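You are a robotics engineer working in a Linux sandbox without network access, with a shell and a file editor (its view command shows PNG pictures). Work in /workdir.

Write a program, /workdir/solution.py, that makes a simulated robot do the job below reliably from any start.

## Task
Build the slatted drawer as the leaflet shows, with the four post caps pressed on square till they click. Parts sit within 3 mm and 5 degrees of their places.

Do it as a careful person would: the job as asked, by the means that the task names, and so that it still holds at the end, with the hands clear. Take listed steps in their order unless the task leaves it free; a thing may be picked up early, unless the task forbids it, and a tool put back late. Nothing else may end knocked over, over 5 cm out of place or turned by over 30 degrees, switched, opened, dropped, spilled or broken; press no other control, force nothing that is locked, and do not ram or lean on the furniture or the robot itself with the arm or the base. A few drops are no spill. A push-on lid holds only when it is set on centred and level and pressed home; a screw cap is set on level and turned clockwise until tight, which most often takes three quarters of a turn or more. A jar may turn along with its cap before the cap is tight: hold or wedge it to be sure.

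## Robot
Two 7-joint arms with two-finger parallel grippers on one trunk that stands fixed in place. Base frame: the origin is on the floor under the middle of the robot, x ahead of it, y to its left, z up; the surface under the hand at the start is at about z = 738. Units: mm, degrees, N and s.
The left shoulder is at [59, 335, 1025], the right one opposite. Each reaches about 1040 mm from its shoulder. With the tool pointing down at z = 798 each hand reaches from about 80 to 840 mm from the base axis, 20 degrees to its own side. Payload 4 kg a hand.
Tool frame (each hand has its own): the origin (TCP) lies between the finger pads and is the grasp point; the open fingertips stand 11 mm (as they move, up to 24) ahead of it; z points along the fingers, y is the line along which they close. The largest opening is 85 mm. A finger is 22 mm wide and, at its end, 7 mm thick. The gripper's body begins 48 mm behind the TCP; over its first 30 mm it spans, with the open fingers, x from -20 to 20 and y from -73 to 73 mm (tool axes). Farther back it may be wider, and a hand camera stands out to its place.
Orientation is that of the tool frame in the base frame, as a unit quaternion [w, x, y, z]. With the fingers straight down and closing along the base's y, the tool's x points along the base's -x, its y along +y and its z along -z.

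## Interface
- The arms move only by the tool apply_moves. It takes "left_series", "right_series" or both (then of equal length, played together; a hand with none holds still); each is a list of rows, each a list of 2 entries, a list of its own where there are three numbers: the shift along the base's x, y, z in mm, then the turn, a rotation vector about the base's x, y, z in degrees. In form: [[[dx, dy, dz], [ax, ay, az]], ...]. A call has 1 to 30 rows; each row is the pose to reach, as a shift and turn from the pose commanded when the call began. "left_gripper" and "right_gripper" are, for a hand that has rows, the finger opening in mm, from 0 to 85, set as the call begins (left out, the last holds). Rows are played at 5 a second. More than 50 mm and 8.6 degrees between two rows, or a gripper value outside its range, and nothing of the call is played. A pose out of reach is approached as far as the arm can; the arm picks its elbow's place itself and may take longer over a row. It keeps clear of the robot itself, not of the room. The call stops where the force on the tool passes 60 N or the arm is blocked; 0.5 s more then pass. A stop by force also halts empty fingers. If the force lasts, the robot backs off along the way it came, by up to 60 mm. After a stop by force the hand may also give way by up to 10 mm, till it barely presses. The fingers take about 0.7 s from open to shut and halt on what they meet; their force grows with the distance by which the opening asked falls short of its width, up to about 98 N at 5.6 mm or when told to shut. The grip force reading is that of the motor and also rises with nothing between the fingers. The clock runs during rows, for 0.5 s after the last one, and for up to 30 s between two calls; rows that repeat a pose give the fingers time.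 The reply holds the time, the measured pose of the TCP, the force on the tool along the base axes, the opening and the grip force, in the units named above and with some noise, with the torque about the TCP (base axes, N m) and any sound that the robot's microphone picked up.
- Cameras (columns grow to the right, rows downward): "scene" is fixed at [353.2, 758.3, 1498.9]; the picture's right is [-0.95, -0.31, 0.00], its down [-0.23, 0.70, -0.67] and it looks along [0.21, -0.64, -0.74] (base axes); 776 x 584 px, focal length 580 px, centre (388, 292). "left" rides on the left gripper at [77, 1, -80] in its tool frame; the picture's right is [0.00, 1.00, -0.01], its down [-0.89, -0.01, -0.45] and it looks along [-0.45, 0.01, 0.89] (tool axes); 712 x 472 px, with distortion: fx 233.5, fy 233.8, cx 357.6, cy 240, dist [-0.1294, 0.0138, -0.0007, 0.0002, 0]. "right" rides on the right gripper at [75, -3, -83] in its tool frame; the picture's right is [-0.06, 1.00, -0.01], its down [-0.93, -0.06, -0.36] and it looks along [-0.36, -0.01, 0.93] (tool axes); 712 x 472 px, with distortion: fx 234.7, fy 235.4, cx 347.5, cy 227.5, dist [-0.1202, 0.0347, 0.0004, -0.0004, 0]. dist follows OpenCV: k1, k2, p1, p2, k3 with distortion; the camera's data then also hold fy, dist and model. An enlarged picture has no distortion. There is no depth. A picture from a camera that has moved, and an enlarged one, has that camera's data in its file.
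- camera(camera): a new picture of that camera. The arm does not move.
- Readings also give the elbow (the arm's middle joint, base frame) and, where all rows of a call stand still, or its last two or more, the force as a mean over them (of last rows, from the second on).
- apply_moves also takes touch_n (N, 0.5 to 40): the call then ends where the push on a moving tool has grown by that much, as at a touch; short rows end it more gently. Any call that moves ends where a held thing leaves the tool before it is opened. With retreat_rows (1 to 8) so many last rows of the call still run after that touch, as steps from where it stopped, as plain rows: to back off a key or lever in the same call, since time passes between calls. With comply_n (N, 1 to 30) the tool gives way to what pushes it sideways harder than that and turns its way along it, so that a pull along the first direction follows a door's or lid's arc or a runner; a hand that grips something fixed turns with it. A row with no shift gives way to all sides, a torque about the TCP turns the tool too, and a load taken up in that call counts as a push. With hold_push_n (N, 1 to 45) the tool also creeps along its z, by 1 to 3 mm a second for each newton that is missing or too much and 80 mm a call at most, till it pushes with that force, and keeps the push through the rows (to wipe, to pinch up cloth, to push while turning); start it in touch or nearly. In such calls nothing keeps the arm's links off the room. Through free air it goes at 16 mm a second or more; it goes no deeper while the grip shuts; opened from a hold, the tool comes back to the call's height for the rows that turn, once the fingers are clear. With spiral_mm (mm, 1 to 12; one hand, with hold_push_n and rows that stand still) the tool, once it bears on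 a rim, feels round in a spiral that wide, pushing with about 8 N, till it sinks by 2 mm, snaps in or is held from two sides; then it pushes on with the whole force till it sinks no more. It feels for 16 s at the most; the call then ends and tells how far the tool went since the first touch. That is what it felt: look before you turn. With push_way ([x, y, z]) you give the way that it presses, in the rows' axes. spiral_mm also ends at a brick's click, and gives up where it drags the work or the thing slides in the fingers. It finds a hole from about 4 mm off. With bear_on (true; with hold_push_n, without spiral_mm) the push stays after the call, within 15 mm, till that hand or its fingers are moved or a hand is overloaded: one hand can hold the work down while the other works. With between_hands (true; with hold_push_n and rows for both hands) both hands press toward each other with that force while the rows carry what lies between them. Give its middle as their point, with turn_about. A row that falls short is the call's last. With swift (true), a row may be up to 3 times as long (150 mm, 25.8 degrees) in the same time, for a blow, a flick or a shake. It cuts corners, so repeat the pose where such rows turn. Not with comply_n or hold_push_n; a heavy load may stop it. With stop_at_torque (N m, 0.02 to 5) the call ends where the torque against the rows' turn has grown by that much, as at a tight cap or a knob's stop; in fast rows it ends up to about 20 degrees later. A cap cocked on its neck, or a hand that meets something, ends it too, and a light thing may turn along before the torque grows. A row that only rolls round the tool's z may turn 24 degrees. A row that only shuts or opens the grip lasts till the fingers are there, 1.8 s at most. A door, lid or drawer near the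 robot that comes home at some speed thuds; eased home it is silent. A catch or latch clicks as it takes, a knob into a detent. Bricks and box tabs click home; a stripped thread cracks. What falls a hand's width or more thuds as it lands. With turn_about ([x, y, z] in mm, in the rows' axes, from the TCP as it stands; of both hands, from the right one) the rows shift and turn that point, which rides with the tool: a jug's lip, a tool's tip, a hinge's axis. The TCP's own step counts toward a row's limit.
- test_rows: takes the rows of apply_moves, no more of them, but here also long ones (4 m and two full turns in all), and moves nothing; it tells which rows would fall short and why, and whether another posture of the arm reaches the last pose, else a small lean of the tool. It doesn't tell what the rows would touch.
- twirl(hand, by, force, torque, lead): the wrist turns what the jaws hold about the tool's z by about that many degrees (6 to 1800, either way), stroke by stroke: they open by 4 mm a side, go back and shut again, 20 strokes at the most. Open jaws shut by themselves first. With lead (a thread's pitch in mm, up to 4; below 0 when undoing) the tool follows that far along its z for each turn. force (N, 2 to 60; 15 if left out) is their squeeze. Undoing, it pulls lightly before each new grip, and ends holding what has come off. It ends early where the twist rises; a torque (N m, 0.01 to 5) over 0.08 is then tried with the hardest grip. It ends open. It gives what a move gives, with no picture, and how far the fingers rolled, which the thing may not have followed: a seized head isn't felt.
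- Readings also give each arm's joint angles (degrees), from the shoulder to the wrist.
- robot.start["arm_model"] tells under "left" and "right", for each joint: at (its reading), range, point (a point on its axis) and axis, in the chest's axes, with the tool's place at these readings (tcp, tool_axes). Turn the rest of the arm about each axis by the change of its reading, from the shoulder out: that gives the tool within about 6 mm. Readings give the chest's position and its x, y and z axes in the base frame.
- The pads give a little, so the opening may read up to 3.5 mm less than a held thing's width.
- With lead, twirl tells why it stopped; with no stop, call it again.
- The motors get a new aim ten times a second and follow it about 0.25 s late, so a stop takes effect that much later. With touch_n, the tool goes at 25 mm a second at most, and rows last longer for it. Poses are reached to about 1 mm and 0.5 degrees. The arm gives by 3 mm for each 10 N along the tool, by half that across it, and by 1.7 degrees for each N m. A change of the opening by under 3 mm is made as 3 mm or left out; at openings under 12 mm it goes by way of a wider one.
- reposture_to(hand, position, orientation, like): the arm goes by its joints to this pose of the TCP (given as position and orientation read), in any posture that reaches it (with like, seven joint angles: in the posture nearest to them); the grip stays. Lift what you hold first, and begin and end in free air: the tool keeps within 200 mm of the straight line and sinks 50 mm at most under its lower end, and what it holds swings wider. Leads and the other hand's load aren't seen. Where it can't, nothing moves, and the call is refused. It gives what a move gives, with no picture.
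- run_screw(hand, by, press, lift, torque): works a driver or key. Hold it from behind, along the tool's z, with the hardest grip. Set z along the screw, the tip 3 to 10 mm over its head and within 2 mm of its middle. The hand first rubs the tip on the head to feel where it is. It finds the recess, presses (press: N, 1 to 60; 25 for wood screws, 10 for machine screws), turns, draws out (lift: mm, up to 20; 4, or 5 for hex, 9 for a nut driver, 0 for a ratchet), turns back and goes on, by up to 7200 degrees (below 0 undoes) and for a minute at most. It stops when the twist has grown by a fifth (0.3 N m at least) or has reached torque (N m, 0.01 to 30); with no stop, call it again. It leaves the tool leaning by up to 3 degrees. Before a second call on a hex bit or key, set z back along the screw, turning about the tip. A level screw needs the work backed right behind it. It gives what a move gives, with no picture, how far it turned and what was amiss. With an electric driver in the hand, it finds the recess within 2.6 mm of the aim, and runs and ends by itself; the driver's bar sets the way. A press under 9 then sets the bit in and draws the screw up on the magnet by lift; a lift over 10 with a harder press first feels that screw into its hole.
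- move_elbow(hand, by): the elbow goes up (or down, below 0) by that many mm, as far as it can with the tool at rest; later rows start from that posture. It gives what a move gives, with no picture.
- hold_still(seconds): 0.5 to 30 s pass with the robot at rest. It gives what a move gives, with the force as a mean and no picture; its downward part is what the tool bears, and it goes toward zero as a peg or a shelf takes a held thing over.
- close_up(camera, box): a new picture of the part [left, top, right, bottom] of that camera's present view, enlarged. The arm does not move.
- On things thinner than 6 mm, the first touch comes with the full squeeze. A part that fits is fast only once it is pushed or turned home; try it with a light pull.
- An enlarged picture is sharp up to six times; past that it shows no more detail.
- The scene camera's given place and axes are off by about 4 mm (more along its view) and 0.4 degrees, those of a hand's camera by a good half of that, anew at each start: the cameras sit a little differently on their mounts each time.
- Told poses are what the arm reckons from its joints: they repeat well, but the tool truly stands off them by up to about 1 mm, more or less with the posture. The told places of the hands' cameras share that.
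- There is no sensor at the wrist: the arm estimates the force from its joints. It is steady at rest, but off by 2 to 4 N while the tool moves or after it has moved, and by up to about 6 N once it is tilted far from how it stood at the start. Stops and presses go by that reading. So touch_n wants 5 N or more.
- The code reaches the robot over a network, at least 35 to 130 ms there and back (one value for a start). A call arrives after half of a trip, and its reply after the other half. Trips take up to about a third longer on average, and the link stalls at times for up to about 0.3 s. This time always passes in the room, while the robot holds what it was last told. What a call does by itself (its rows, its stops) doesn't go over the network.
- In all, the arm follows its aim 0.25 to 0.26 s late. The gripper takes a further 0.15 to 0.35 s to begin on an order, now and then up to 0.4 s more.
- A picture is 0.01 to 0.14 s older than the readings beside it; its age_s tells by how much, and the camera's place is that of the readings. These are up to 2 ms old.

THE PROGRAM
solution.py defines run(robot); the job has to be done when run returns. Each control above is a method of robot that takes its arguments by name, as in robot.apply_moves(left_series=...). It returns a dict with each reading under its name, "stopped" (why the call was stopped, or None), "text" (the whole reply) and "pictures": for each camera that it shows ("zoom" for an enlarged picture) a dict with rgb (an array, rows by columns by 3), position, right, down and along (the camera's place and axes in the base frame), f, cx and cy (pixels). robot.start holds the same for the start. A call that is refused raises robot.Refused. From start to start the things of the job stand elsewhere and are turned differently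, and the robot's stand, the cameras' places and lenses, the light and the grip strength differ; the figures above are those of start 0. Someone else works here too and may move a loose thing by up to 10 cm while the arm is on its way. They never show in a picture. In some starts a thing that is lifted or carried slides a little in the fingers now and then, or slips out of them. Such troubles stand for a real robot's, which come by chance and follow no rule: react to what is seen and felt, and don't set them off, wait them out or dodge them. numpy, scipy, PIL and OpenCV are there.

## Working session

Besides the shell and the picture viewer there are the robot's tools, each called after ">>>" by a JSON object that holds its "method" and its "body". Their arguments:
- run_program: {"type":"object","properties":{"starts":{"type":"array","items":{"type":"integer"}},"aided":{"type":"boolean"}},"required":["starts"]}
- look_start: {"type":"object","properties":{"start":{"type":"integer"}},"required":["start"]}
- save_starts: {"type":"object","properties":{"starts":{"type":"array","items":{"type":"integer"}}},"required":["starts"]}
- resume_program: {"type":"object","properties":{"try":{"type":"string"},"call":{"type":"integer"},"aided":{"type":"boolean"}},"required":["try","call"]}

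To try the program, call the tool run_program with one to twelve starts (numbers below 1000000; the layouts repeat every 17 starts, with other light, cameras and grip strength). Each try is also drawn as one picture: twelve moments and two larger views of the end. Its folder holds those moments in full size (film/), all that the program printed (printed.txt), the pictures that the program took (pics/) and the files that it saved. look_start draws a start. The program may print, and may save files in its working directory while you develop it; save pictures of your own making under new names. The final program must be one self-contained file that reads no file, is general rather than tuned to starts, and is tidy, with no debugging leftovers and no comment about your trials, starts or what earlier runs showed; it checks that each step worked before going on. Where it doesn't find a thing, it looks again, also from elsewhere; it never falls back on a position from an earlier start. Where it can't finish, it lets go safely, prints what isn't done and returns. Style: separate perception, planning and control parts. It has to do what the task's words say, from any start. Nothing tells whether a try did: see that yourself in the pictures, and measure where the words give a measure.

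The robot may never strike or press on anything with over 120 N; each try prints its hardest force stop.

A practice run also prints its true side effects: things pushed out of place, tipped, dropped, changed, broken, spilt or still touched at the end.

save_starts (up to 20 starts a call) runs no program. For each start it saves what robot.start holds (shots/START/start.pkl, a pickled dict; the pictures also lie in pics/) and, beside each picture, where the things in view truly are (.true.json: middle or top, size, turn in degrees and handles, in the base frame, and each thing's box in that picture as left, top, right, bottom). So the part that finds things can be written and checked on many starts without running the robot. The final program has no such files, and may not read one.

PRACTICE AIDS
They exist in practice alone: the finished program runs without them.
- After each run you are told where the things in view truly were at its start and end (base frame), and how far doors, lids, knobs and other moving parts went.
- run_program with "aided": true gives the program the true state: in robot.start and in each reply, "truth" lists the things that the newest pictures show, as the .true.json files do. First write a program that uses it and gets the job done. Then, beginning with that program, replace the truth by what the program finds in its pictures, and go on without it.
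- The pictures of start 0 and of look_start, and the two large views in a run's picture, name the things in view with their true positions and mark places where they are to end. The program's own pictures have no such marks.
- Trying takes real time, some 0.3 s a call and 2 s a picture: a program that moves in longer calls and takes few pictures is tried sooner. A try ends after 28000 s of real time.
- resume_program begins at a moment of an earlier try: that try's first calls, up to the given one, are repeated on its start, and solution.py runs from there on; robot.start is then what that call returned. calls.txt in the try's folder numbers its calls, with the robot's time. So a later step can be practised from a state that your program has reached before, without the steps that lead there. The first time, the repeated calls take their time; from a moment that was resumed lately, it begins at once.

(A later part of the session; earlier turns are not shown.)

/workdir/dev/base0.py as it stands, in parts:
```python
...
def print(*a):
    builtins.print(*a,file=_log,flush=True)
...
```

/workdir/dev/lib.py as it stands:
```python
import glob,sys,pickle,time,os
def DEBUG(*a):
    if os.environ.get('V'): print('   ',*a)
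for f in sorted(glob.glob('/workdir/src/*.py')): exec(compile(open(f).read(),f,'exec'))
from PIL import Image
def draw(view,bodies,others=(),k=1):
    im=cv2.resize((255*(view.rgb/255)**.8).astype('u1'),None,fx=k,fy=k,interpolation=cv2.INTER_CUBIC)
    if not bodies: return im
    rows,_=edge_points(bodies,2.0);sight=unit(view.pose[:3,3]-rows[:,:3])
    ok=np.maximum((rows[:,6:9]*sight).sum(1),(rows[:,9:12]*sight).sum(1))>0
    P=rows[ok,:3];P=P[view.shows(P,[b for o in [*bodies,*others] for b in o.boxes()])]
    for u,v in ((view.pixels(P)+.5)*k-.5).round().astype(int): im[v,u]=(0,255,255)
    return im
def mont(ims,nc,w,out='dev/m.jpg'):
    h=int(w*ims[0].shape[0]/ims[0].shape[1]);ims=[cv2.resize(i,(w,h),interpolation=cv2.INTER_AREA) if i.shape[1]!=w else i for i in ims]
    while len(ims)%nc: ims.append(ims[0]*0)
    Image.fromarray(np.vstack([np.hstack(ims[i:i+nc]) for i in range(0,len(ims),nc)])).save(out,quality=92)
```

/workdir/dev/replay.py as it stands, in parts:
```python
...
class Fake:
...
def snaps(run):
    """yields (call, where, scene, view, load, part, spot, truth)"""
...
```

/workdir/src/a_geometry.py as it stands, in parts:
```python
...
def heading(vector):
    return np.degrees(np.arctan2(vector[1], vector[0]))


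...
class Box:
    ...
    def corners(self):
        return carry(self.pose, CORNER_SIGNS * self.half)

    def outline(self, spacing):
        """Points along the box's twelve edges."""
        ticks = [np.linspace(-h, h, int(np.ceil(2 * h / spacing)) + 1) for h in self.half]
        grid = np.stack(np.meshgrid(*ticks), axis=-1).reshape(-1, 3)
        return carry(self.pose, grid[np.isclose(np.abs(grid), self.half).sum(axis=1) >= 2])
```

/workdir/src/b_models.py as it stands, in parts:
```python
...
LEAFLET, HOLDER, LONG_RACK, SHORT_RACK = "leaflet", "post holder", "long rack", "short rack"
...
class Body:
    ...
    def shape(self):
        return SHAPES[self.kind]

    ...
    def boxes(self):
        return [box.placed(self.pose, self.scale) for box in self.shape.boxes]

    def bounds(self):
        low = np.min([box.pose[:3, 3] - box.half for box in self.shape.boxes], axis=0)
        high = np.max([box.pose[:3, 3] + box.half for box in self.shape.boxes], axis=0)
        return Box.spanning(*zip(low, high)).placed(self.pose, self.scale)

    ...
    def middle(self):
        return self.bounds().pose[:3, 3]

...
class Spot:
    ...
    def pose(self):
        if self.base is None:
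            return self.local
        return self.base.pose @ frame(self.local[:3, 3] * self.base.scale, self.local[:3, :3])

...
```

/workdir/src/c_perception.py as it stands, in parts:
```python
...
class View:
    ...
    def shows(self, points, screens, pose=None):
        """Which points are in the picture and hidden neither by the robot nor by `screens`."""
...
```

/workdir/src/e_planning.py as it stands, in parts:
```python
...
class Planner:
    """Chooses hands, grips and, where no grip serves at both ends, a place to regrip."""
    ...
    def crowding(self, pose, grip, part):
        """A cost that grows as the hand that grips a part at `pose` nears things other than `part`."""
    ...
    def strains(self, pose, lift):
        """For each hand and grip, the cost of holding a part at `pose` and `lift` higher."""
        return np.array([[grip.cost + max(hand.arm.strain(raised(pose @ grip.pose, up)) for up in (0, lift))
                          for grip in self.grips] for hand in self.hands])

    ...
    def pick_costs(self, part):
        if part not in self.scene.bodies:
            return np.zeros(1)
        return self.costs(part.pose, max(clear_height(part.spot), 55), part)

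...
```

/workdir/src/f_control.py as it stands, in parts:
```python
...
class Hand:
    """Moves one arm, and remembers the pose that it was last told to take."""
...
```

```bash
cd /workdir && awk '$1>=60 && $1<=176' runs/025_start219/log.txt | cut -c1-190 | head -90
```

```text
 60  118.1   track post holder 0.98 0.98 [-0.1 0.1 0.7 | -0.0 -0.0 -0.0] [0.1 0.1 0.3] 
 60  118.1   pinpoint corner post 0.97 0.96 [0.1 -0.1 0.0 | 0.0 -0.0 -0.0] [0.1 0.1] err(0.5 -0.7 1.0, -0.5 tilt 0) 
 63  124.0   gripped 27.7 27.4 44.0 [-0.9, -1.2, 0.0]
 66  130.8   load corner post 0.93 [0.1 0.0 3.0 | 0.1 0.1 -0.0] [0.2 0.5 0.1]  err(-0.2 0.1 2.3, -0.5 tilt 1)
 66  130.8   track drawer bottom 0.88 0.87 [0.1 -0.2 -1.0 | 0.0 0.0 0.1] [0.1 0.1 0.5] 
 68  134.3   sunk corner post (0, 0) [1.5, 2.3, 3.2] to 13.0 [-0.1 -0. ] [1.6, -1.6, 0.4]
 69  135.6   sunk corner post (0, 0) [1.5, 2.3, 3.2] to 12.9 [-0.2 -0.1] [1.2, -2.9, 0.0]
 71  140.9   sunk corner post (0, 0) [2.3, 3.2] to 11.4 [-0.9 -0.6] [-0.6, -1.0, 0.1]
 73  146.7   sunk corner post (0, 0) [3.2] to -0.9 [0.3 0.1] [-1.0, -4.1, -0.6]
 76  149.7   track drawer bottom 0.83 0.82 [1.4 0.2 -0.5 | 0.2 -0.0 -0.1] [0.1 0.1 0.2] 
 76  149.7   confirm corner post 0.92 0.89 0.5 1.0 err(1.0 -0.5 -0.4, -0.5 tilt 0) 
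 76  149.7 TRANSFER corner post right tilt 0 cost 0.8 seat [116. -71.   0.]
 78  153.8   track post holder 0.98 0.95 [0.0 0.0 0.7 | -0.1 -0.0 0.2] [0.1 0.1 0.3] 
 78  153.8   pinpoint corner post 0.97 0.97 [0.1 0.5 -0.0 | -0.0 0.0 0.1] [0.2 0.1] err(0.5 0.1 0.5, 0.5 tilt 0) 
 81  159.7   gripped 27.7 27.4 43.6 [0.8, -0.3, 0.9]
 85  169.6   load corner post 0.98 [-0.2 0.6 0.7 | -0.3 -0.3 0.0] [0.2 0.4 0.1]  err(-0.3 0.9 0.6, 0.2 tilt 0)
 85  169.6   track drawer bottom 0.93 0.9 [-0.5 0.2 -0.6 | -0.1 0.0 0.0] [0.2 0.1 0.3] 
 87  173.1   sunk corner post (0, 0) [1.5, 2.3, 3.2] to 12.1 [ 0.8 -0.9] [1.0, -1.0, 2.4]
 88  175.1   sunk corner post (0, 0) [1.5, 2.3, 3.2] to -0.4 [ 0.6 -0.2] [-1.5, -2.5, 0.3]
 91  178.3   track drawer bottom 0.91 0.9 [0.4 0.9 -0.4 | 0.0 0.2 -0.2] [0.1 0.1 0.2] 
 91  178.3   confirm corner post 0.98 0.98 1.0 0.3 err(0.6 0.3 0.3, -0.6 tilt 0) 
 91  178.3 TRANSFER corner post right tilt 0 cost 0.8 seat [116.  71.   0.]
 93  182.0   track post holder 0.96 0.89 [-0.3 0.1 0.6 | -0.1 0.0 -0.3] [0.2 0.1 0.3] 
 93  182.0   pinpoint corner post 0.96 0.96 [0.1 0.5 -0.0 | -0.0 0.0 0.7] [0.1 0.2] err(0.2 0.6 0.9, 0.4 tilt 0) 
 96  187.8   gripped 27.1 27.4 43.7 [0.6, -2.2, -1.3]
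 99  194.0   load corner post 0.93 [-0.1 0.3 0.7 | 0.1 0.0 0.0] [0.2 0.3 0.2]  err(-0.6 0.9 0.1, 0.3 tilt 1)
 99  194.0   track drawer bottom 0.93 0.92 [0.0 -0.3 -1.0 | 0.0 -0.0 -0.0] [0.1 0.2 0.2] 
101  198.3   sunk corner post (0, 0) [1.5, 2.3, 3.2] to 0.1 [0.4 0.4] [0.9, -2.0, 1.0]
104  201.5   track drawer bottom 0.92 0.91 [0.2 -0.0 -1.4 | -0.1 0.1 -0.1] [0.1 0.2 0.2] 
104  201.5   confirm corner post 0.96 0.95 0.7 0.3 err(-0.2 -1.4 -0.2, 0.3 tilt 0) 
104  201.5 TRANSFER corner post right tilt 0 cost 0.8 seat [-116.   71.    0.]
106  207.7   track post holder 0.96 0.89 [-0.0 0.1 0.5 | 0.2 -0.1 0.0] [0.2 0.1 0.3] 
106  207.7   pinpoint corner post 0.94 0.93 [-0.1 -0.4 -0.0 | -0.0 0.0 0.3] [0.2 0.1] err(0.2 -1.0 0.8, 0.1 tilt 0) 
109  213.6   gripped 27.7 27.4 43.7 [-2.1, -0.5, 1.5]
113  223.5   load corner post 0.95 [-0.2 0.3 1.0 | -0.4 -0.2 0.0] [0.2 0.3 0.2]  err(-0.6 0.8 0.4, 0.2 tilt 0)
113  223.5   track drawer bottom 0.94 0.92 [0.2 0.7 -0.6 | 0.0 -0.0 0.1] [0.1 0.2 0.3] 
115  227.0   sunk corner post (0, 0) [1.5, 2.3, 3.2] to 12.0 [-0.5 -0.1] [-1.9, -0.4, -0.8]
116  229.1   sunk corner post (0, 0) [1.5, 2.3, 3.2] to 0.2 [-0.6  0.4] [-1.6, -1.1, 1.6]
119  232.1   track drawer bottom 0.86 0.78 [-0.6 0.8 0.4 | -0.2 -0.2 0.2] [0.1 0.2 0.3] 
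119  232.1   confirm corner post 0.95 0.94 0.9 0.2 err(0.8 -0.4 0.6, 0.5 tilt 0) 
119  232.1 SLIDE 3.6962227519028676 [-9.9 1.5 -0.0 | -0.0 -0.0 32.0]
122  242.2   track short rack 0.96 0.9 [-0.3 0.4 0.1 | 0.0 -0.1 -0.2] [0.1 0.1 0.1] 
122  242.2   pinpoint short slat 0.98 0.95 [0.1 0.1 0.0 | 0.0 0.0 -0.0] [0.3 0.1] err(0.2 0.5 0.2, -0.6 tilt 0) 
125  247.7   gripped 8.2 8.4 43.7 [0.6, -0.8, 1.4]
129  254.8   track short rack 0.74 0.57 [-2.6 6.5 -0.5 | 0.1 0.1 -1.8] [0.1 0.1 0.1] 
129  254.8 TRANSFER short slat right tilt 10 cost 5.5 seat [-116.    0.    0.]
132  265.9   track short rack 0.75 0.62 [0.2 -0.4 -0.7 | 0.1 0.1 0.5] [0.1 0.1 0.1] 
132  265.9   pinpoint short slat 0.9 0.68 [-2.0 5.8 0.0 | 0.0 -0.0 0.8] [0.4 0.1] err(-4.7 12.8 -0.4, 0.1 tilt 0) 
135  271.8   gripped 8.2 8.4 43.8 [-0.8, -3.4, 1.5]
138  276.8   load short slat 0.85 [-0.0 0.3 -1.6 | 0.0 1.4 0.1]
138  276.8   track drawer bottom 0.91 0.87 [0.5 -0.6 -0.9 | 0.2 -0.2 -0.2] [0.1 0.1 0.2] 
140  279.7   sunk short slat (0, 0) [1.2] to 103.2 [0.2 0.6] [-0.9, -1.9, -1.4]
141  280.9   sunk short slat (0, 0) [1.2] to 103.6 [ 0.3 -0.5] [-2.6, -3.3, 1.6]
145  290.1   side view [0.16 0.21 0.24 0.31 0.64 0.66 0.66 0.23 0.26 0.23 0.15] [-1.2 1.0 -0.7 | -0.0 -0.5 -0.2]
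145  290.1   examine 0.0 [0.1 -0.5 0.5 | 0.0 0.0 0.0]  err(14.7 1.6 -2.4, 0.1 tilt 46)
148  298.1   load short slat 0.84 [-0.4 0.3 0.8 | 0.0 0.6 0.0]
148  298.1   track drawer bottom 0.93 0.92 [0.2 0.1 -0.8 | 0.1 -0.2 -0.0] [0.1 0.1 0.2] 
150  301.5   sunk short slat (0, 0) [1.2] to 99.4 [0.  0.3] [0.7, -3.5, 0.5]
151  302.9   sunk short slat (0, 0) [1.2] to 97.8 [ 0.6 -0. ] [-0.8, -0.9, 1.1]
155  312.3   side view [0.24 0.27 0.22 0.3  0.72 0.71 0.34 0.25 0.29 0.24 0.21] [-0.7 0.7 -0.5 | -0.1 -4.8 -0.4]
155  312.3   examine 0.0 [-1.5 -0.6 0.5 | -0.0 3.4 3.4]  err(13.2 1.4 -3.2, -0.4 tilt 47)
158  320.4   load short slat 0.87 [0.3 -0.2 -1.2 | -0.0 -1.7 0.1]
158  320.4   track drawer bottom 0.97 0.96 [-0.2 0.0 -1.0 | 0.1 -0.1 0.0] [0.1 0.1 0.2] 
160  323.4   sunk short slat (1.5, 0) [1.2] to 102.7 [0.4 0.1] [-1.0, -2.1, 0.3]
161  324.9   sunk short slat (1.5, 0) [1.2] to 101.1 [ 0.5 -0.1] [0.3, -1.9, 1.1]
165  334.3   side view [0.29 0.25 0.24 0.3  0.67 0.67 0.67 0.23 0.3  0.28 0.24] [1.7 0.8 -0.0 | 0.1 -1.4 -0.2]
165  334.3   examine 0.0 [1.4 0.2 -0.2 | 0.0 1.0 1.0]  err(13.9 2.4 -2.5, 0.3 tilt 47)
168  342.6   load short slat 0.92 [-0.3 -0.3 -1.8 | -0.0 1.8 -0.1]
168  342.6   track drawer bottom 0.98 0.97 [0.1 -0.1 -1.3 | 0.1 -0.1 0.0] [0.1 0.1 0.2] 
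170  345.8   sunk short slat (-1.5, 0) [1.2] to 101.8 [ 0.7 -0.4] [-0.2, -3.3, -0.8]
171  347.1   sunk short slat (-1.5, 0) [1.2] to 101.4 [0.5 0.1] [-1.1, -2.1, 3.3]
175  356.5   side view [0.3  0.23 0.2  0.29 0.67 0.65 0.67 0.26 0.27 0.31 0.22] [-0.4 1.2 0.1 | -0.1 -1.6 -0.4]
175  356.5   examine 0.0 [-0.7 -0.0 0.0 | -0.0 1.1 1.1]  err(14.1 2.4 -2.9, -0.2 tilt 48)
175  356.5 TROUBLE a short slat does not go in
```

```bash
cd /workdir && sed -n 260,530p src/c_perception.py
```

```text
    def scan(span):
        motion = pivot @ twist(unknowns) @ inverse(pivot)
        moved = [Body(b.kind, motion @ b.pose, b.scale * (1 + unknowns[6])) for b in bodies]
        samples = edge_points(moved, spacing)
        screens = [box for body in moved for box in body.boxes()] + near
        step = np.clip(0.6 * min(norm(view.pose[:3, 3] - moved[0].middle()) / view.focal
                                 for view in views), max(0.15, span / 70), 0.7)
        taps, parts = np.arange(-span, span, step), []
        for view, own in zip(views, of_view):
            mount = of_mount.get(view.mount)
            pose = shifted(view.pose @ twist(unknowns[mount]) if mount else view.pose, unknowns[own])
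            profiles = edge_profiles(view, pose, samples, screens, taps)
            if profiles:
                places, across = profiles[:2]
                slopes = np.zeros((len(places), len(prior)))
                slopes[:, :6] = twist_slopes(shifted(pivot, pivot[:3, :3] @ unknowns[:3]), places, across)
                slopes[:, 6] = ((places - moved[0].pose[:3, 3]) * across).sum(1)
                slopes[:, own] = -across
                if mount:
                    slopes[:, mount] = -twist_slopes(pose, places, across)
                parts.append((slopes, *profiles[2:]))
        return Scan(*map(np.concatenate, zip(*parts)), taps) if parts else None

    if reach is not None:
        lever = max(norm(body.bounds().corners() - pivot[:3, 3]).max() for body in bodies)
        coarse = scan(4 + norm(reach[:3]) + lever * np.radians(norm(reach[3:])))
        if coarse:
            unknowns[:6] = coarse.best_on_grid(np.array(reach, float))
    for _ in range(4):
        fine = scan(7.0)
        if fine is None:
            return Fit(np.eye(4))
        change, spread, supports = fine.solve(unknowns, prior)
        unknowns += change
        if np.abs(fine.slopes @ change).max() < 0.7:
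            break
    return Fit(pivot @ twist(unknowns) @ inverse(pivot), 1 + unknowns[6],
               supports[0], min(supports), spread[:6],
               {mount: mount.correction @ twist(unknowns[own]) for mount, own in of_mount.items()})


def fit_resting(bodies, views, others, shift=6.0, yaw=4.0, height=0.7, **options):
    """Fits bodies that can only have slid and turned on what they stand on."""
    pivot = upright(*bodies[0].middle(), yaw_of(bodies[0].pose))
    return fit(bodies, views, (shift, shift, height, 0.1, 0.1, yaw),
               (shift, shift, height if height > 2 else 0, 0, 0, yaw), others, pivot, **options)


def shift_in_fingers(part, pads, view):
    """How a held part lies otherwise than was thought, as far as the hand's own camera can tell.

    Returns that motion, and whether a board also seems to have sunk or swung about the `pads`.
    """
    if part.kind not in BOARDS:
        result = fit([part], [view], (0.25, 0.3, 8, 0.2, 0.2, 0.2), (0, 0, 15, 0, 0, 0), (), pads)
        DEBUG("  load", part.kind, round(result.support, 2), TWIST(inverse(pads) @ result.motion @ pads), np.round(result.spread[::2], 1), SHOW([view], [part], result.motion), CHECK(part.at(result.motion @ part.pose), pads))
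        return result.motion if result.support > 0.4 else np.eye(4), False
    result = fit([part], [view], (1, 0.5, 6, 0.5, 4, 0.5), (0, 0, 12, 0, 0, 0), (), pads)
    local = inverse(pads) @ result.motion @ pads
    shift, swing = local[:3, 3], turn_vector(local[:3, :3])
    DEBUG("  load", part.kind, round(result.support, 2), TWIST(local))
    if result.support < 0.7:
        return np.eye(4), True
    kept = frame(shift * Y, turn(swing * (X + Z) / 2))
    return pads @ kept @ inverse(pads), abs(swing[1]) > 3.5 or abs(shift[2]) > 9


def slide_in_fingers(board, pivot, views):
    """The motion by which a held board has slid, and swung about the y axis of `pivot`."""
    guesses = []
    for swing in range(-40, 41, 8):
        start = frame(rotation=turn(swing * Y))
        guess = board.at(pivot @ start @ inverse(pivot) @ board.pose)
        result = fit([guess], views, (2, 2, 8, 1, 6, 1), (4, 0, 18, 0, 4, 0), (), pivot)
        guesses.append((result.support, inverse(pivot) @ result.motion @ pivot @ start))
    support, local = max(guesses, key=lambda guess: guess[0])
    DEBUG("  side view", np.round([guess[0] for guess in guesses], 2), TWIST(local))
    if support < 0.5:
        return np.eye(4)
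    swing = turn_vector(local[:3, :3])[1]
    # What is left of the other shifts and turns is the two arms' disagreement.
    kept = frame(local[:3, 3] * (X + Z), turn(swing * Y)) if abs(swing) > 1.2 else frame(local[:3, 3] * Z)
    return pivot @ kept @ inverse(pivot)


def groove_turn(post, views, others):
    """The quarter turn that lays the model's grooves on the notches in the post's top.

    Returns that turn and how clearly it beats the next best.
    """
    patch = np.array([(x, y, 0) for x in (-1.5, 0, 1.5) for y in (-2, 0, 2)])
    quarters = [turn(90 * k * Z) for k in range(4)]
    spots = np.array([(patch + (9.5, y, POST_HEIGHT)) @ q.T for y in (0, 9.3) for q in quarters])
    spots = carry(post.pose, spots * post.scale)
    stud = Box.spanning((-4.7, 4.7), (-4.7, 4.7), (POST_HEIGHT, POST_HEIGHT + STUD))
    screens = [stud.placed(post.pose, post.scale)] + [other.bounds() for other in others]
    total, weights = np.zeros(4), np.full(4, 1e-6)
    for view in views:
        seen = view.shows(spots, screens)
        if seen[4:].sum() >= len(patch):
            log = np.log(view.colours(view.pixels(spots)) + 10)
            unlike = np.minimum(norm(log[:4] - np.median(log[4:][seen[4:]], axis=0)), 1.0)
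            sharp = (view.focal / norm(view.pose[:3, 3] - spots[0, 0])) ** 2
            total += sharp * (unlike * seen[:4]).sum(1)
            weights += sharp * seen[:4].sum(1)
    notch = (total + 0.4e-6) / weights
    pairs = notch + np.roll(notch, -1)
    return 90 * np.argmax(pairs), np.diff(np.sort(pairs))[-1]


# ---- Finding things on the table -----------------------------------------------------

def plan_map(views, height, area, cue, tall=False):
    """A cue's value over the plane at `height`, from the views that look most steeply on it.

    The flanks of `tall` things look like their tops, so for those all views have to agree.
    """
    xs, ys = (np.arange(low, high, MAP_CELL) for low, high in zip(*area))
    cells = np.stack([*np.meshgrid(xs, ys, indexing="ij"), np.full((len(xs), len(ys)), height)], -1)
    total, weights, agreed = np.zeros(cells.shape[:2]), np.full(cells.shape[:2], 1e-6), 1.0
    for view in views:
        pixels, sight = view.pixels(cells), view.pose[:3, 3] - cells
        free, steep = view.free(pixels), sight[..., 2] ** 2 / (sight ** 2).sum(-1)
        if free.any():
            value = cue(view.colours(pixels), view)
            total += free * steep ** 5 * value
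            weights += free * steep ** 5
            if tall:
                solid = cv2.morphologyEx(value, cv2.MORPH_CLOSE, np.ones((7, 7)))
                agreed *= 1 - 0.5 * free * ramp(steep, 0.15, 0.4) * (1 - solid)
    if tall:
        agreed *= 0.3 + 0.7 * ramp(weights, 0, 0.1)
    return (agreed * total / weights).astype(np.float32), cells


def cue_for(material):
    """What tells a material from its surroundings on a plan map."""
    def cue(rgb, view):
        some = view.rgb[::6, ::6].reshape(-1, 3)
        table = some[(likeness(some, "table") > 0.9) & (some[:, 2] > 40)]
        ratio = np.log((rgb + 5) / (np.median(table if len(table) > 50 else some, axis=0) + 5))
        red, blue = ratio[..., 0], ratio[..., 2]
        if material == "black":
            return likeness(rgb, "drab") * (ramp(blue, 0.8, -1) + ramp(red - blue, 0, 0.6)) / 2
        if material == "white":
            return likeness(rgb, material) * ramp(red, 0.1, 0.45)
        if material == "wood":
            return likeness(rgb, material) * ramp(red, -0.4, 0.9)
        return likeness(rgb, material)
    return cue


def footprint_kernel(half, yaw):
    """Weighs a turned rectangle against a border along its sides and its ends."""
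    slack = max(0.0, 0.25 * (half[1] - 30))
    border = 9 + 2 * slack
    count = int((norm(half) + border) / MAP_CELL) + 2
    cells = np.stack(np.meshgrid(*[np.arange(-count, count + 1) * MAP_CELL] * 2, indexing="ij"), -1)
    beyond = np.abs(cells @ turn(yaw * Z)[:2, :2]) - half
    within = ramp(beyond, MAP_CELL / 2, -MAP_CELL / 2)
    beside = ramp(beyond, border + MAP_CELL, border) - ramp(beyond - slack, MAP_CELL / 2, -MAP_CELL / 2)
    zones = (within[..., 0] * within[..., 1], within[..., 0] * beside[..., 1],
             beside[..., 0] * within[..., 1])
    ends = 0.5 if half[0] < 2 * half[1] else 0.25
    return sum(share * zone / zone.sum() for share, zone in zip((1, ends - 1, -ends), zones))


def footprint_peaks(values, cells, half, count, allowed=True):
    """The likeliest places and yaws of a rectangle on a plan map, best first."""
    period = 90 if np.isclose(*half) else 180
    yaws = np.arange(0, period, np.clip(np.degrees(max(3.5, half[1] / 12) / half[0]), 2, 10))
    best, best_yaw = np.full(values.shape, -np.inf, np.float32), np.zeros(values.shape)
    for yaw in yaws:
        score = cv2.filter2D(values, -1, footprint_kernel(half, yaw).astype(np.float32),
                             borderType=cv2.BORDER_REPLICATE)
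        best_yaw[score > best] = yaw
        best = np.maximum(best, score)
    best = np.where(allowed, best, -np.inf)
    for _ in range(count):
        at = np.unravel_index(np.argmax(best), best.shape)
        if best[at] < 0.08:
            return
        yield cells[at], best_yaw[at]
        local = (cells - cells[at])[..., :2] @ turn(best_yaw[at] * Z)[:2, :2]
        best[np.all(np.abs(local) < half + 8, axis=-1)] = -np.inf


def within(outline, places):
    """How far places lie inside a convex, anticlockwise outline."""
    sides = unit(np.roll(outline, -1, axis=0) - outline)
    inward = np.column_stack([-sides[:, 1], sides[:, 0]])
    return (places[..., :2] @ inward.T - (outline * inward).sum(1)).min(axis=-1)


def find_table(views, height, inside):
    """The outline of the table top that surrounds the place `inside`."""
    values, cells = plan_map(views, height, TABLE_AREA, lambda rgb, view: likeness(rgb, "table"))
    solid = cv2.morphologyEx(np.uint8(cv2.blur(values, (7, 7)) > 0.5), cv2.MORPH_OPEN, np.ones((11, 11)))
    labels = cv2.connectedComponents(solid)[1]
    around = np.unique(labels[(norm(cells[..., :2] - inside[:2]) < 300) & (labels > 0)])
    if not len(around):
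        return np.array(rectangle(*np.ptp(TABLE_AREA, axis=0) / 2, *np.mean(TABLE_AREA, axis=0)))
    return cv2.convexHull(np.float32(cells[np.isin(labels, around)][:, :2]))[:, 0]


def find(model, views, known, count, outline):
    """Finds up to `count` bodies that stand as `model` does within `outline`, besides the `known`."""
    half = model.bounds().half[:2]
    crest = {POST: STUD, LONG: EAR, SHORT: EAR}.get(model.kind, 0) * model.scale
    values, cells = plan_map(views, model.top() - crest, TABLE_AREA, cue_for(model.shape.material),
                             model.kind in (POST, DIVIDER))
    allowed = within(outline, cells) > 0
    for other in known:
        allowed &= other.bounds().distance(cells - 2 * Z) > 3
    least, plenty = (0.68, 0.8) if model.kind == CAP else (0.55, 0.68)
    found = {}
    for place, yaw in footprint_peaks(values, cells, half, 30 if model.kind == CAP else 2 * count + 10, allowed):
        for flip in (0, 90, 180, 270) if model.kind == POST else (0,):
            body = model.at(upright(*place[:2], 0, yaw + flip) @ model.pose)
            others = [other for other in (*known, *found) if not other.coincides(body)]
            result = fit_resting([body], views, others, 6, min(25, 350 / half[0]))
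            body, merit = body.at(result.motion @ body.pose), result.support - 0.15 * result.spread[:2].max()
            rivals = [other for other in (*known, *found) if other.coincides(body)]
            DEBUG("find", model.kind, np.round(place), round(yaw + flip), round(result.support, 2), round(result.firmness, 2), np.round(result.spread[:2], 1))
            if merit > max([least] + [found.get(other, np.inf) for other in rivals]):
                found = {other: found[other] for other in found if other not in rivals} | {body: merit}
        if sum(merit > plenty for merit in found.values()) >= count:
            break
    return sorted(found, key=found.get, reverse=True)[:count]


def find_bottom(views, table, scale, height_doubt, growth):
    """Finds the drawer bottom; its height and size are fitted within the given doubts."""
    values, cells = plan_map(views, table + PLATE * scale, TABLE_AREA,
                             lambda rgb, view: likeness(rgb, "wood"))
    best, best_support = None, 0.45
    for place, yaw in footprint_peaks(values, cells, scale * np.array([130, 85]), 3):
        for size in np.unique(scale + growth * np.array([-1, -0.5, 0, 0.5, 1])):
            body = Body(BOTTOM, upright(*place, yaw), size)
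            result = fit_resting([body], views, (), 12, 3, height_doubt, growth=growth)
            if result.support > best_support:
                best = Body(BOTTOM, result.motion @ body.pose, size * result.growth)
                best_support = result.support
        if best_support > 0.6:
            break
    return best


def find_leaflet(views, table):
    """Finds the leaflet by its lower edge, where white paper meets the table."""
    values, cells = plan_map(views, table + 3, ((500, -600), (1200, 700)), cue_for("white"))
    ticks = np.arange(-125, 126) * MAP_CELL
    grid = np.stack(np.meshgrid(ticks, ticks, indexing="ij"), -1)
    guesses = []
    for yaw in range(-45, 46, 3):
        back, aside = np.moveaxis(grid @ turn(yaw * Z)[:2, :2], -1, 0)
        paper = (back > 0) & (back < 14) & (np.abs(aside) < 195)
        before = (back < 0) & (back > -14) & (np.abs(aside) < 195)
        beside = (back > 0) & (back < 14) & (np.abs(np.abs(aside) - 230) < 15)
        kernel = paper / paper.sum() - 0.7 * before / before.sum() - 0.3 * beside / beside.sum()
        score = cv2.filter2D(values, -1, kernel.astype(np.float32), borderType=cv2.BORDER_REPLICATE)
        at = np.unravel_index(np.argmax(score), score.shape)
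        guesses.append((score[at], upright(*cells[at], yaw)))
    score, pose = max(guesses, key=lambda guess: guess[0])
    pose = pose @ frame(rotation=turn(-LEAFLET_SLOPE * Y))
    fits = [(fit([Body(LEAFLET, pose, size)], views, (6, 20, 6, 2, 3, 2), (3, 20, 3, 0, 0, 0), growth=0.02), size)
            for size in (0.94, 0.97, 1.0, 1.03, 1.06)]
    result, size = max(fits, key=lambda pair: pair[0].support)
    DEBUG("leaflet", round(float(score), 2), np.round([f.support for f, _ in fits], 2), round(size * result.growth, 2), round(angle_between((result.motion @ pose)[:3, 2], Z), 1))
    return Body(LEAFLET, result.motion @ pose, size * result.growth) if score > 0.3 else None
```

```bash
cd /workdir && OMP_NUM_THREADS=1 timeout 500 python3 dev/replay.py 025_start219 122,129,132,138,145,155 | tail -3
```

```text
155  312.3   side view [0.24 0.27 0.22 0.3  0.72 0.71 0.34 0.25 0.29 0.24 0.21] [-0.7 0.7 -0.5 | -0.1 -4.8 -0.4]
155  312.3   examine 0.0 [-1.5 -0.6 0.5 | -0.0 3.4 3.4]  err(13.2 1.4 -3.2, -0.4 tilt 47)
END tape ended
```

View /workdir/dev/m.jpg

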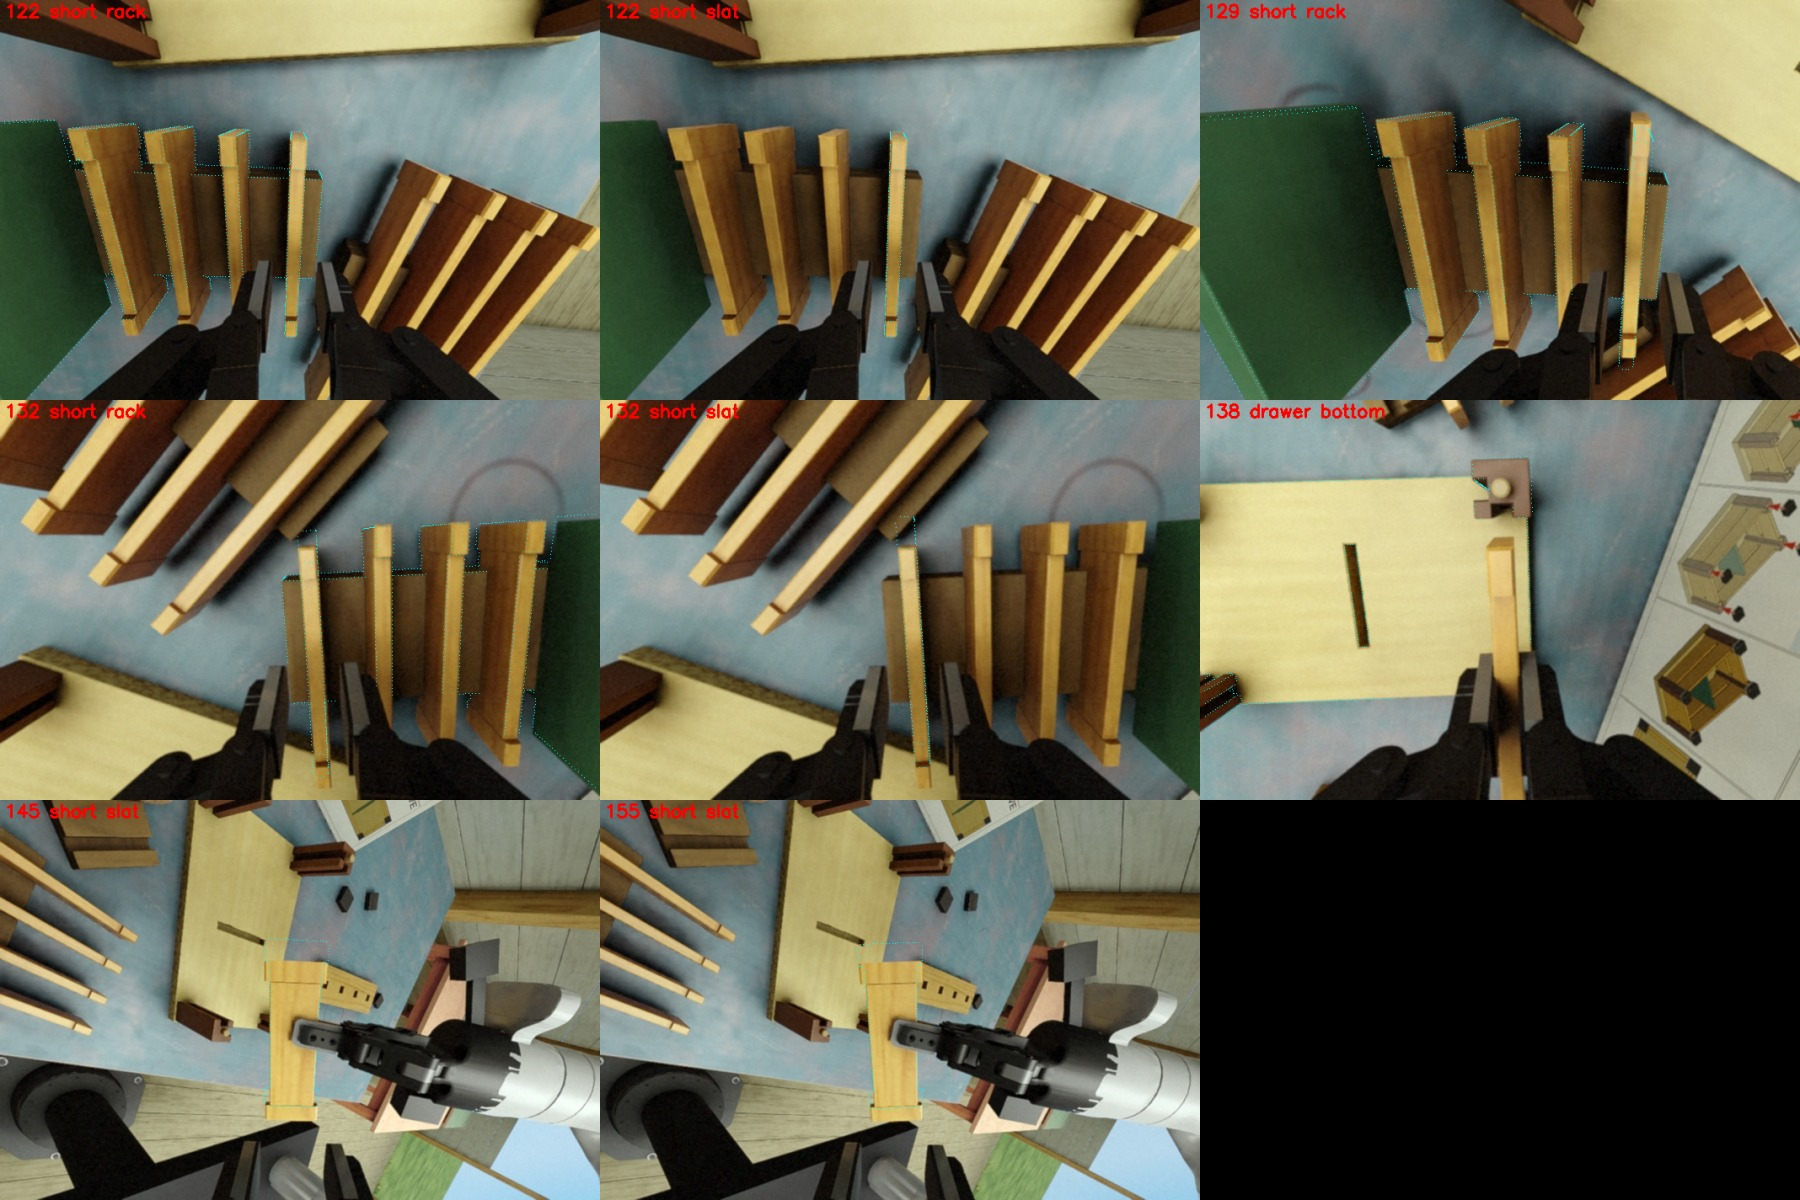

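```bash
cd /workdir && cat > dev/t24.py <<'E'
exec(open('/workdir/dev/replay.py').read())
ims=[]
for s in snaps(sys.argv[1]):
    if s.i in eval(sys.argv[2]):
        v=s.mk();print(s.i,s.where,np.round(s.tool[:3,3]),s.gap,s.part and np.round(s.part.middle()),v.size,v.focal)
        im=draw(v,[s.part]);c=np.zeros((475,712,3),'u1');im=im[:475,:712];c[:im.shape[0],:im.shape[1]]=im;ims.append(c)
        P=s.part.bounds().outline(4);print(v.shows(P,[]).mean(),[(b.kind,round(v.shows(P,b.boxes()).mean(),2)) for b in s.S.bodies if v.shows(P,b.boxes()).mean()<v.shows(P,[]).mean()],np.round(v.pose[:3,3]))
        for b in s.S.bodies:
            if b.kind==LEAFLET: print(np.round(b.bounds().corners()))
mont(ims,2,712)
E
OMP_NUM_THREADS=1 python3 dev/t24.py 025_start213 259,295 | head -24
```

```text
259 ['seize', 'pick', 'transfer', 'advance', 'attempt', 'build'] [679. -18. 796.] 47.1 [678. -18. 744.] [712 475] 462.7
1.0 [('post cap', np.float64(0.63)), ('long slat', np.float64(0.95)), ('long slat', np.float64(0.0))] [602.  -6. 880.]
[[ 903. -175.  680.]
 [ 793. -169.  743.]
 [ 925.  260.  681.]
 [ 815.  265.  745.]
 [1063. -184.  960.]
 [ 953. -179. 1024.]
 [1085.  250.  962.]
 [ 975.  256. 1025.]]
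295 ['seize', 'pick', 'transfer', 'advance', 'attempt', 'build'] [680. -19. 796.] 47.1 [679. -19. 744.] [712 475] 462.7
1.0 [('post cap', np.float64(0.63)), ('long slat', np.float64(0.96)), ('long slat', np.float64(0.0))] [602.  -6. 879.]
[[ 903. -175.  680.]
 [ 793. -169.  743.]
 [ 925.  260.  681.]
 [ 815.  265.  745.]
 [1063. -184.  960.]
 [ 953. -179. 1024.]
 [1085.  250.  962.]
 [ 975.  256. 1025.]]
```

View /workdir/dev/m.jpg

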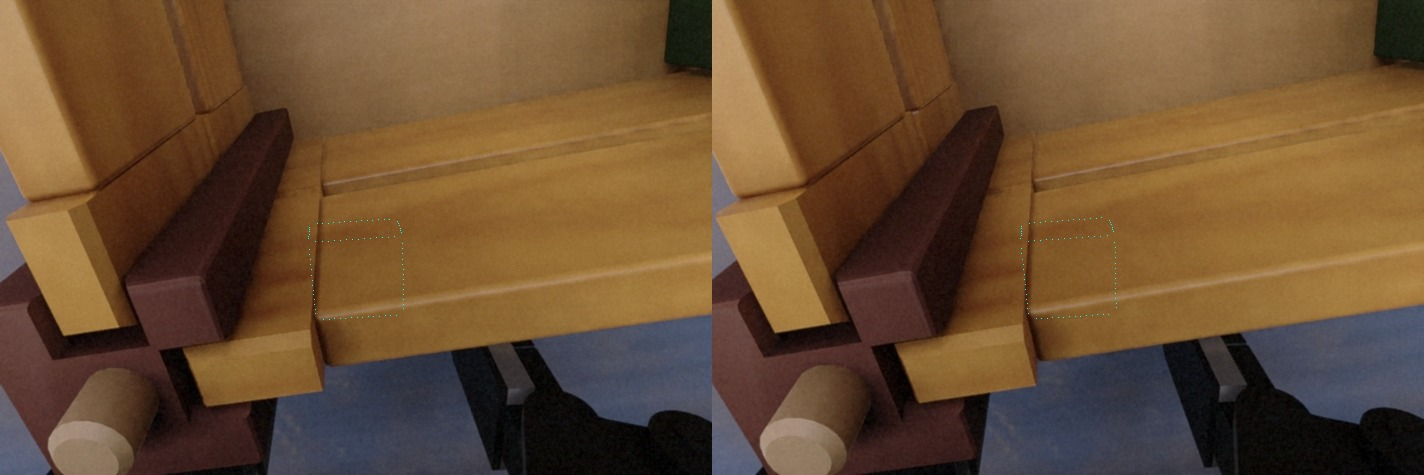

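```bash
cd /workdir && cat > dev/t25.py <<'E'
exec(open('/workdir/dev/replay.py').read())
R=Fake(sys.argv[1]);H=[Hand(R,'left'),Hand(R,'right')]
for s in snaps(sys.argv[1]):
    if s.i==int(sys.argv[2]):
        P=Planner(s.S,H,s.part.kind);T=P.pick_costs(s.part);St=P.strains(s.part.pose,55)
        for k,g in enumerate(P.grips):
            t=s.part.pose@g.pose
            print(round(heading(t[:3,0])),np.round(t[:3,2],2),np.round(St[:,k],1),round(P.crowding(s.part.pose,g,s.part),1),np.round(T[:,k],1)) if np.isfinite(P.crowding(s.part.pose,g,s.part)) or abs(t[2,2])>.99 else 0
E
OMP_NUM_THREADS=1 python3 dev/t25.py 025_start213 259; grep -n -B1 -A22 "^def finger_boxes" src/b_models.py; grep -n -A8 "^HOUSING" src/b_models.py; grep -n -A14 "def hides" src/a_geometry.py
```

```text
78 [ 0.  0. -1.] [1.8 0.3] inf [inf inf]
168 [-0.49  0.1  -0.87] [inf inf] 0.9 [inf inf]
168 [-0.33  0.07 -0.94] [inf inf] 1.0 [inf inf]
168 [-0.17  0.03 -0.98] [inf inf] 1.9 [inf inf]
168 [ 0.  0. -1.] [inf 1.8] 2.0 [inf 3.8]
-102 [ 0.  0. -1.] [1.8 1.2] inf [inf inf]
-12 [ 0.  0. -1.] [1.8 0.3] inf [inf inf]
-12 [-0.17  0.03 -0.98] [inf inf] 2.0 [inf inf]
-12 [-0.33  0.07 -0.94] [inf inf] 0.9 [inf inf]
-12 [-0.49  0.1  -0.87] [inf inf] 3.0 [inf inf]
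233-
234:def finger_boxes(gap):
235-    """Pads, fingers, links and palm in the tool frame."""
236-    tip, inner = fingertip(gap), gap / 2
237-    one_side = [(11, (inner, inner + 5), (tip - 38, tip)),
238-                (8, (inner, inner + 11.5), (tip - 38, tip - 5)),
239-                (19, (inner, inner + 32), (tip - 58, tip - 37)),
240-                (20, (min(inner, 7), max(inner + 31, 55)), (-55, tip - 55))]
241-    return [Box.spanning((-x, x), side * np.array(ys), zs)
242-            for x, ys, zs in one_side for side in (1, -1)]
243-
244-
245-HOUSING_BOXES = [Box.spanning((-20, 20), (-40, 40), (-60, -48)),        # palm
246-                 Box.spanning((-20, 20), (-72, 72), (-100, -56)),       # knuckles
247-                 Box.spanning((-38, 38), (-42, 42), (-170, -100)),      # motor
248-                 Box.spanning((-56, -30), (-17, 17), (-120, -78)),      # connector
249-                 Box.spanning((62, 106), (-18, 18), (-120, -76)),       # camera
250-                 Box.spanning((30, 80), (-47, 47), (-162, -138)),       # wrist module
251-                 Box.spanning((-55, 55), (-55, 55), (-360, -170))]      # wrist
245:HOUSING_BOXES = [Box.spanning((-20, 20), (-40, 40), (-60, -48)),        # palm
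246-                 Box.spanning((-20, 20), (-72, 72), (-100, -56)),       # knuckles
247-                 Box.spanning((-38, 38), (-42, 42), (-170, -100)),      # motor
248-                 Box.spanning((-56, -30), (-17, 17), (-120, -78)),      # connector
249-                 Box.spanning((62, 106), (-18, 18), (-120, -76)),       # camera
250-                 Box.spanning((30, 80), (-47, 47), (-162, -138)),       # wrist module
251-                 Box.spanning((-55, 55), (-55, 55), (-360, -170))]      # wrist
143:    def hides(self, eye, points, margin=0.0):
144-        """Which of the sight lines from `eye` to `points` pass through the box."""
145-        start = self.local(eye)
146-        way = self.local(points) - start + 1e-9
147-        low, high = (-self.half - margin - start) / way, (self.half + margin - start) / way
148-        enter, leave = np.minimum(low, high).max(axis=-1), np.maximum(low, high).min(axis=-1)
149-        return (enter < leave) & (enter < 1) & (leave > 0)
150-
151-    def corners(self):
152-        return carry(self.pose, CORNER_SIGNS * self.half)
153-
154-    def outline(self, spacing):
155-        """Points along the box's twelve edges."""
156-        ticks = [np.linspace(-h, h, int(np.ceil(2 * h / spacing)) + 1) for h in self.half]
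157-        grid = np.stack(np.meshgrid(*ticks), axis=-1).reshape(-1, 3)
```

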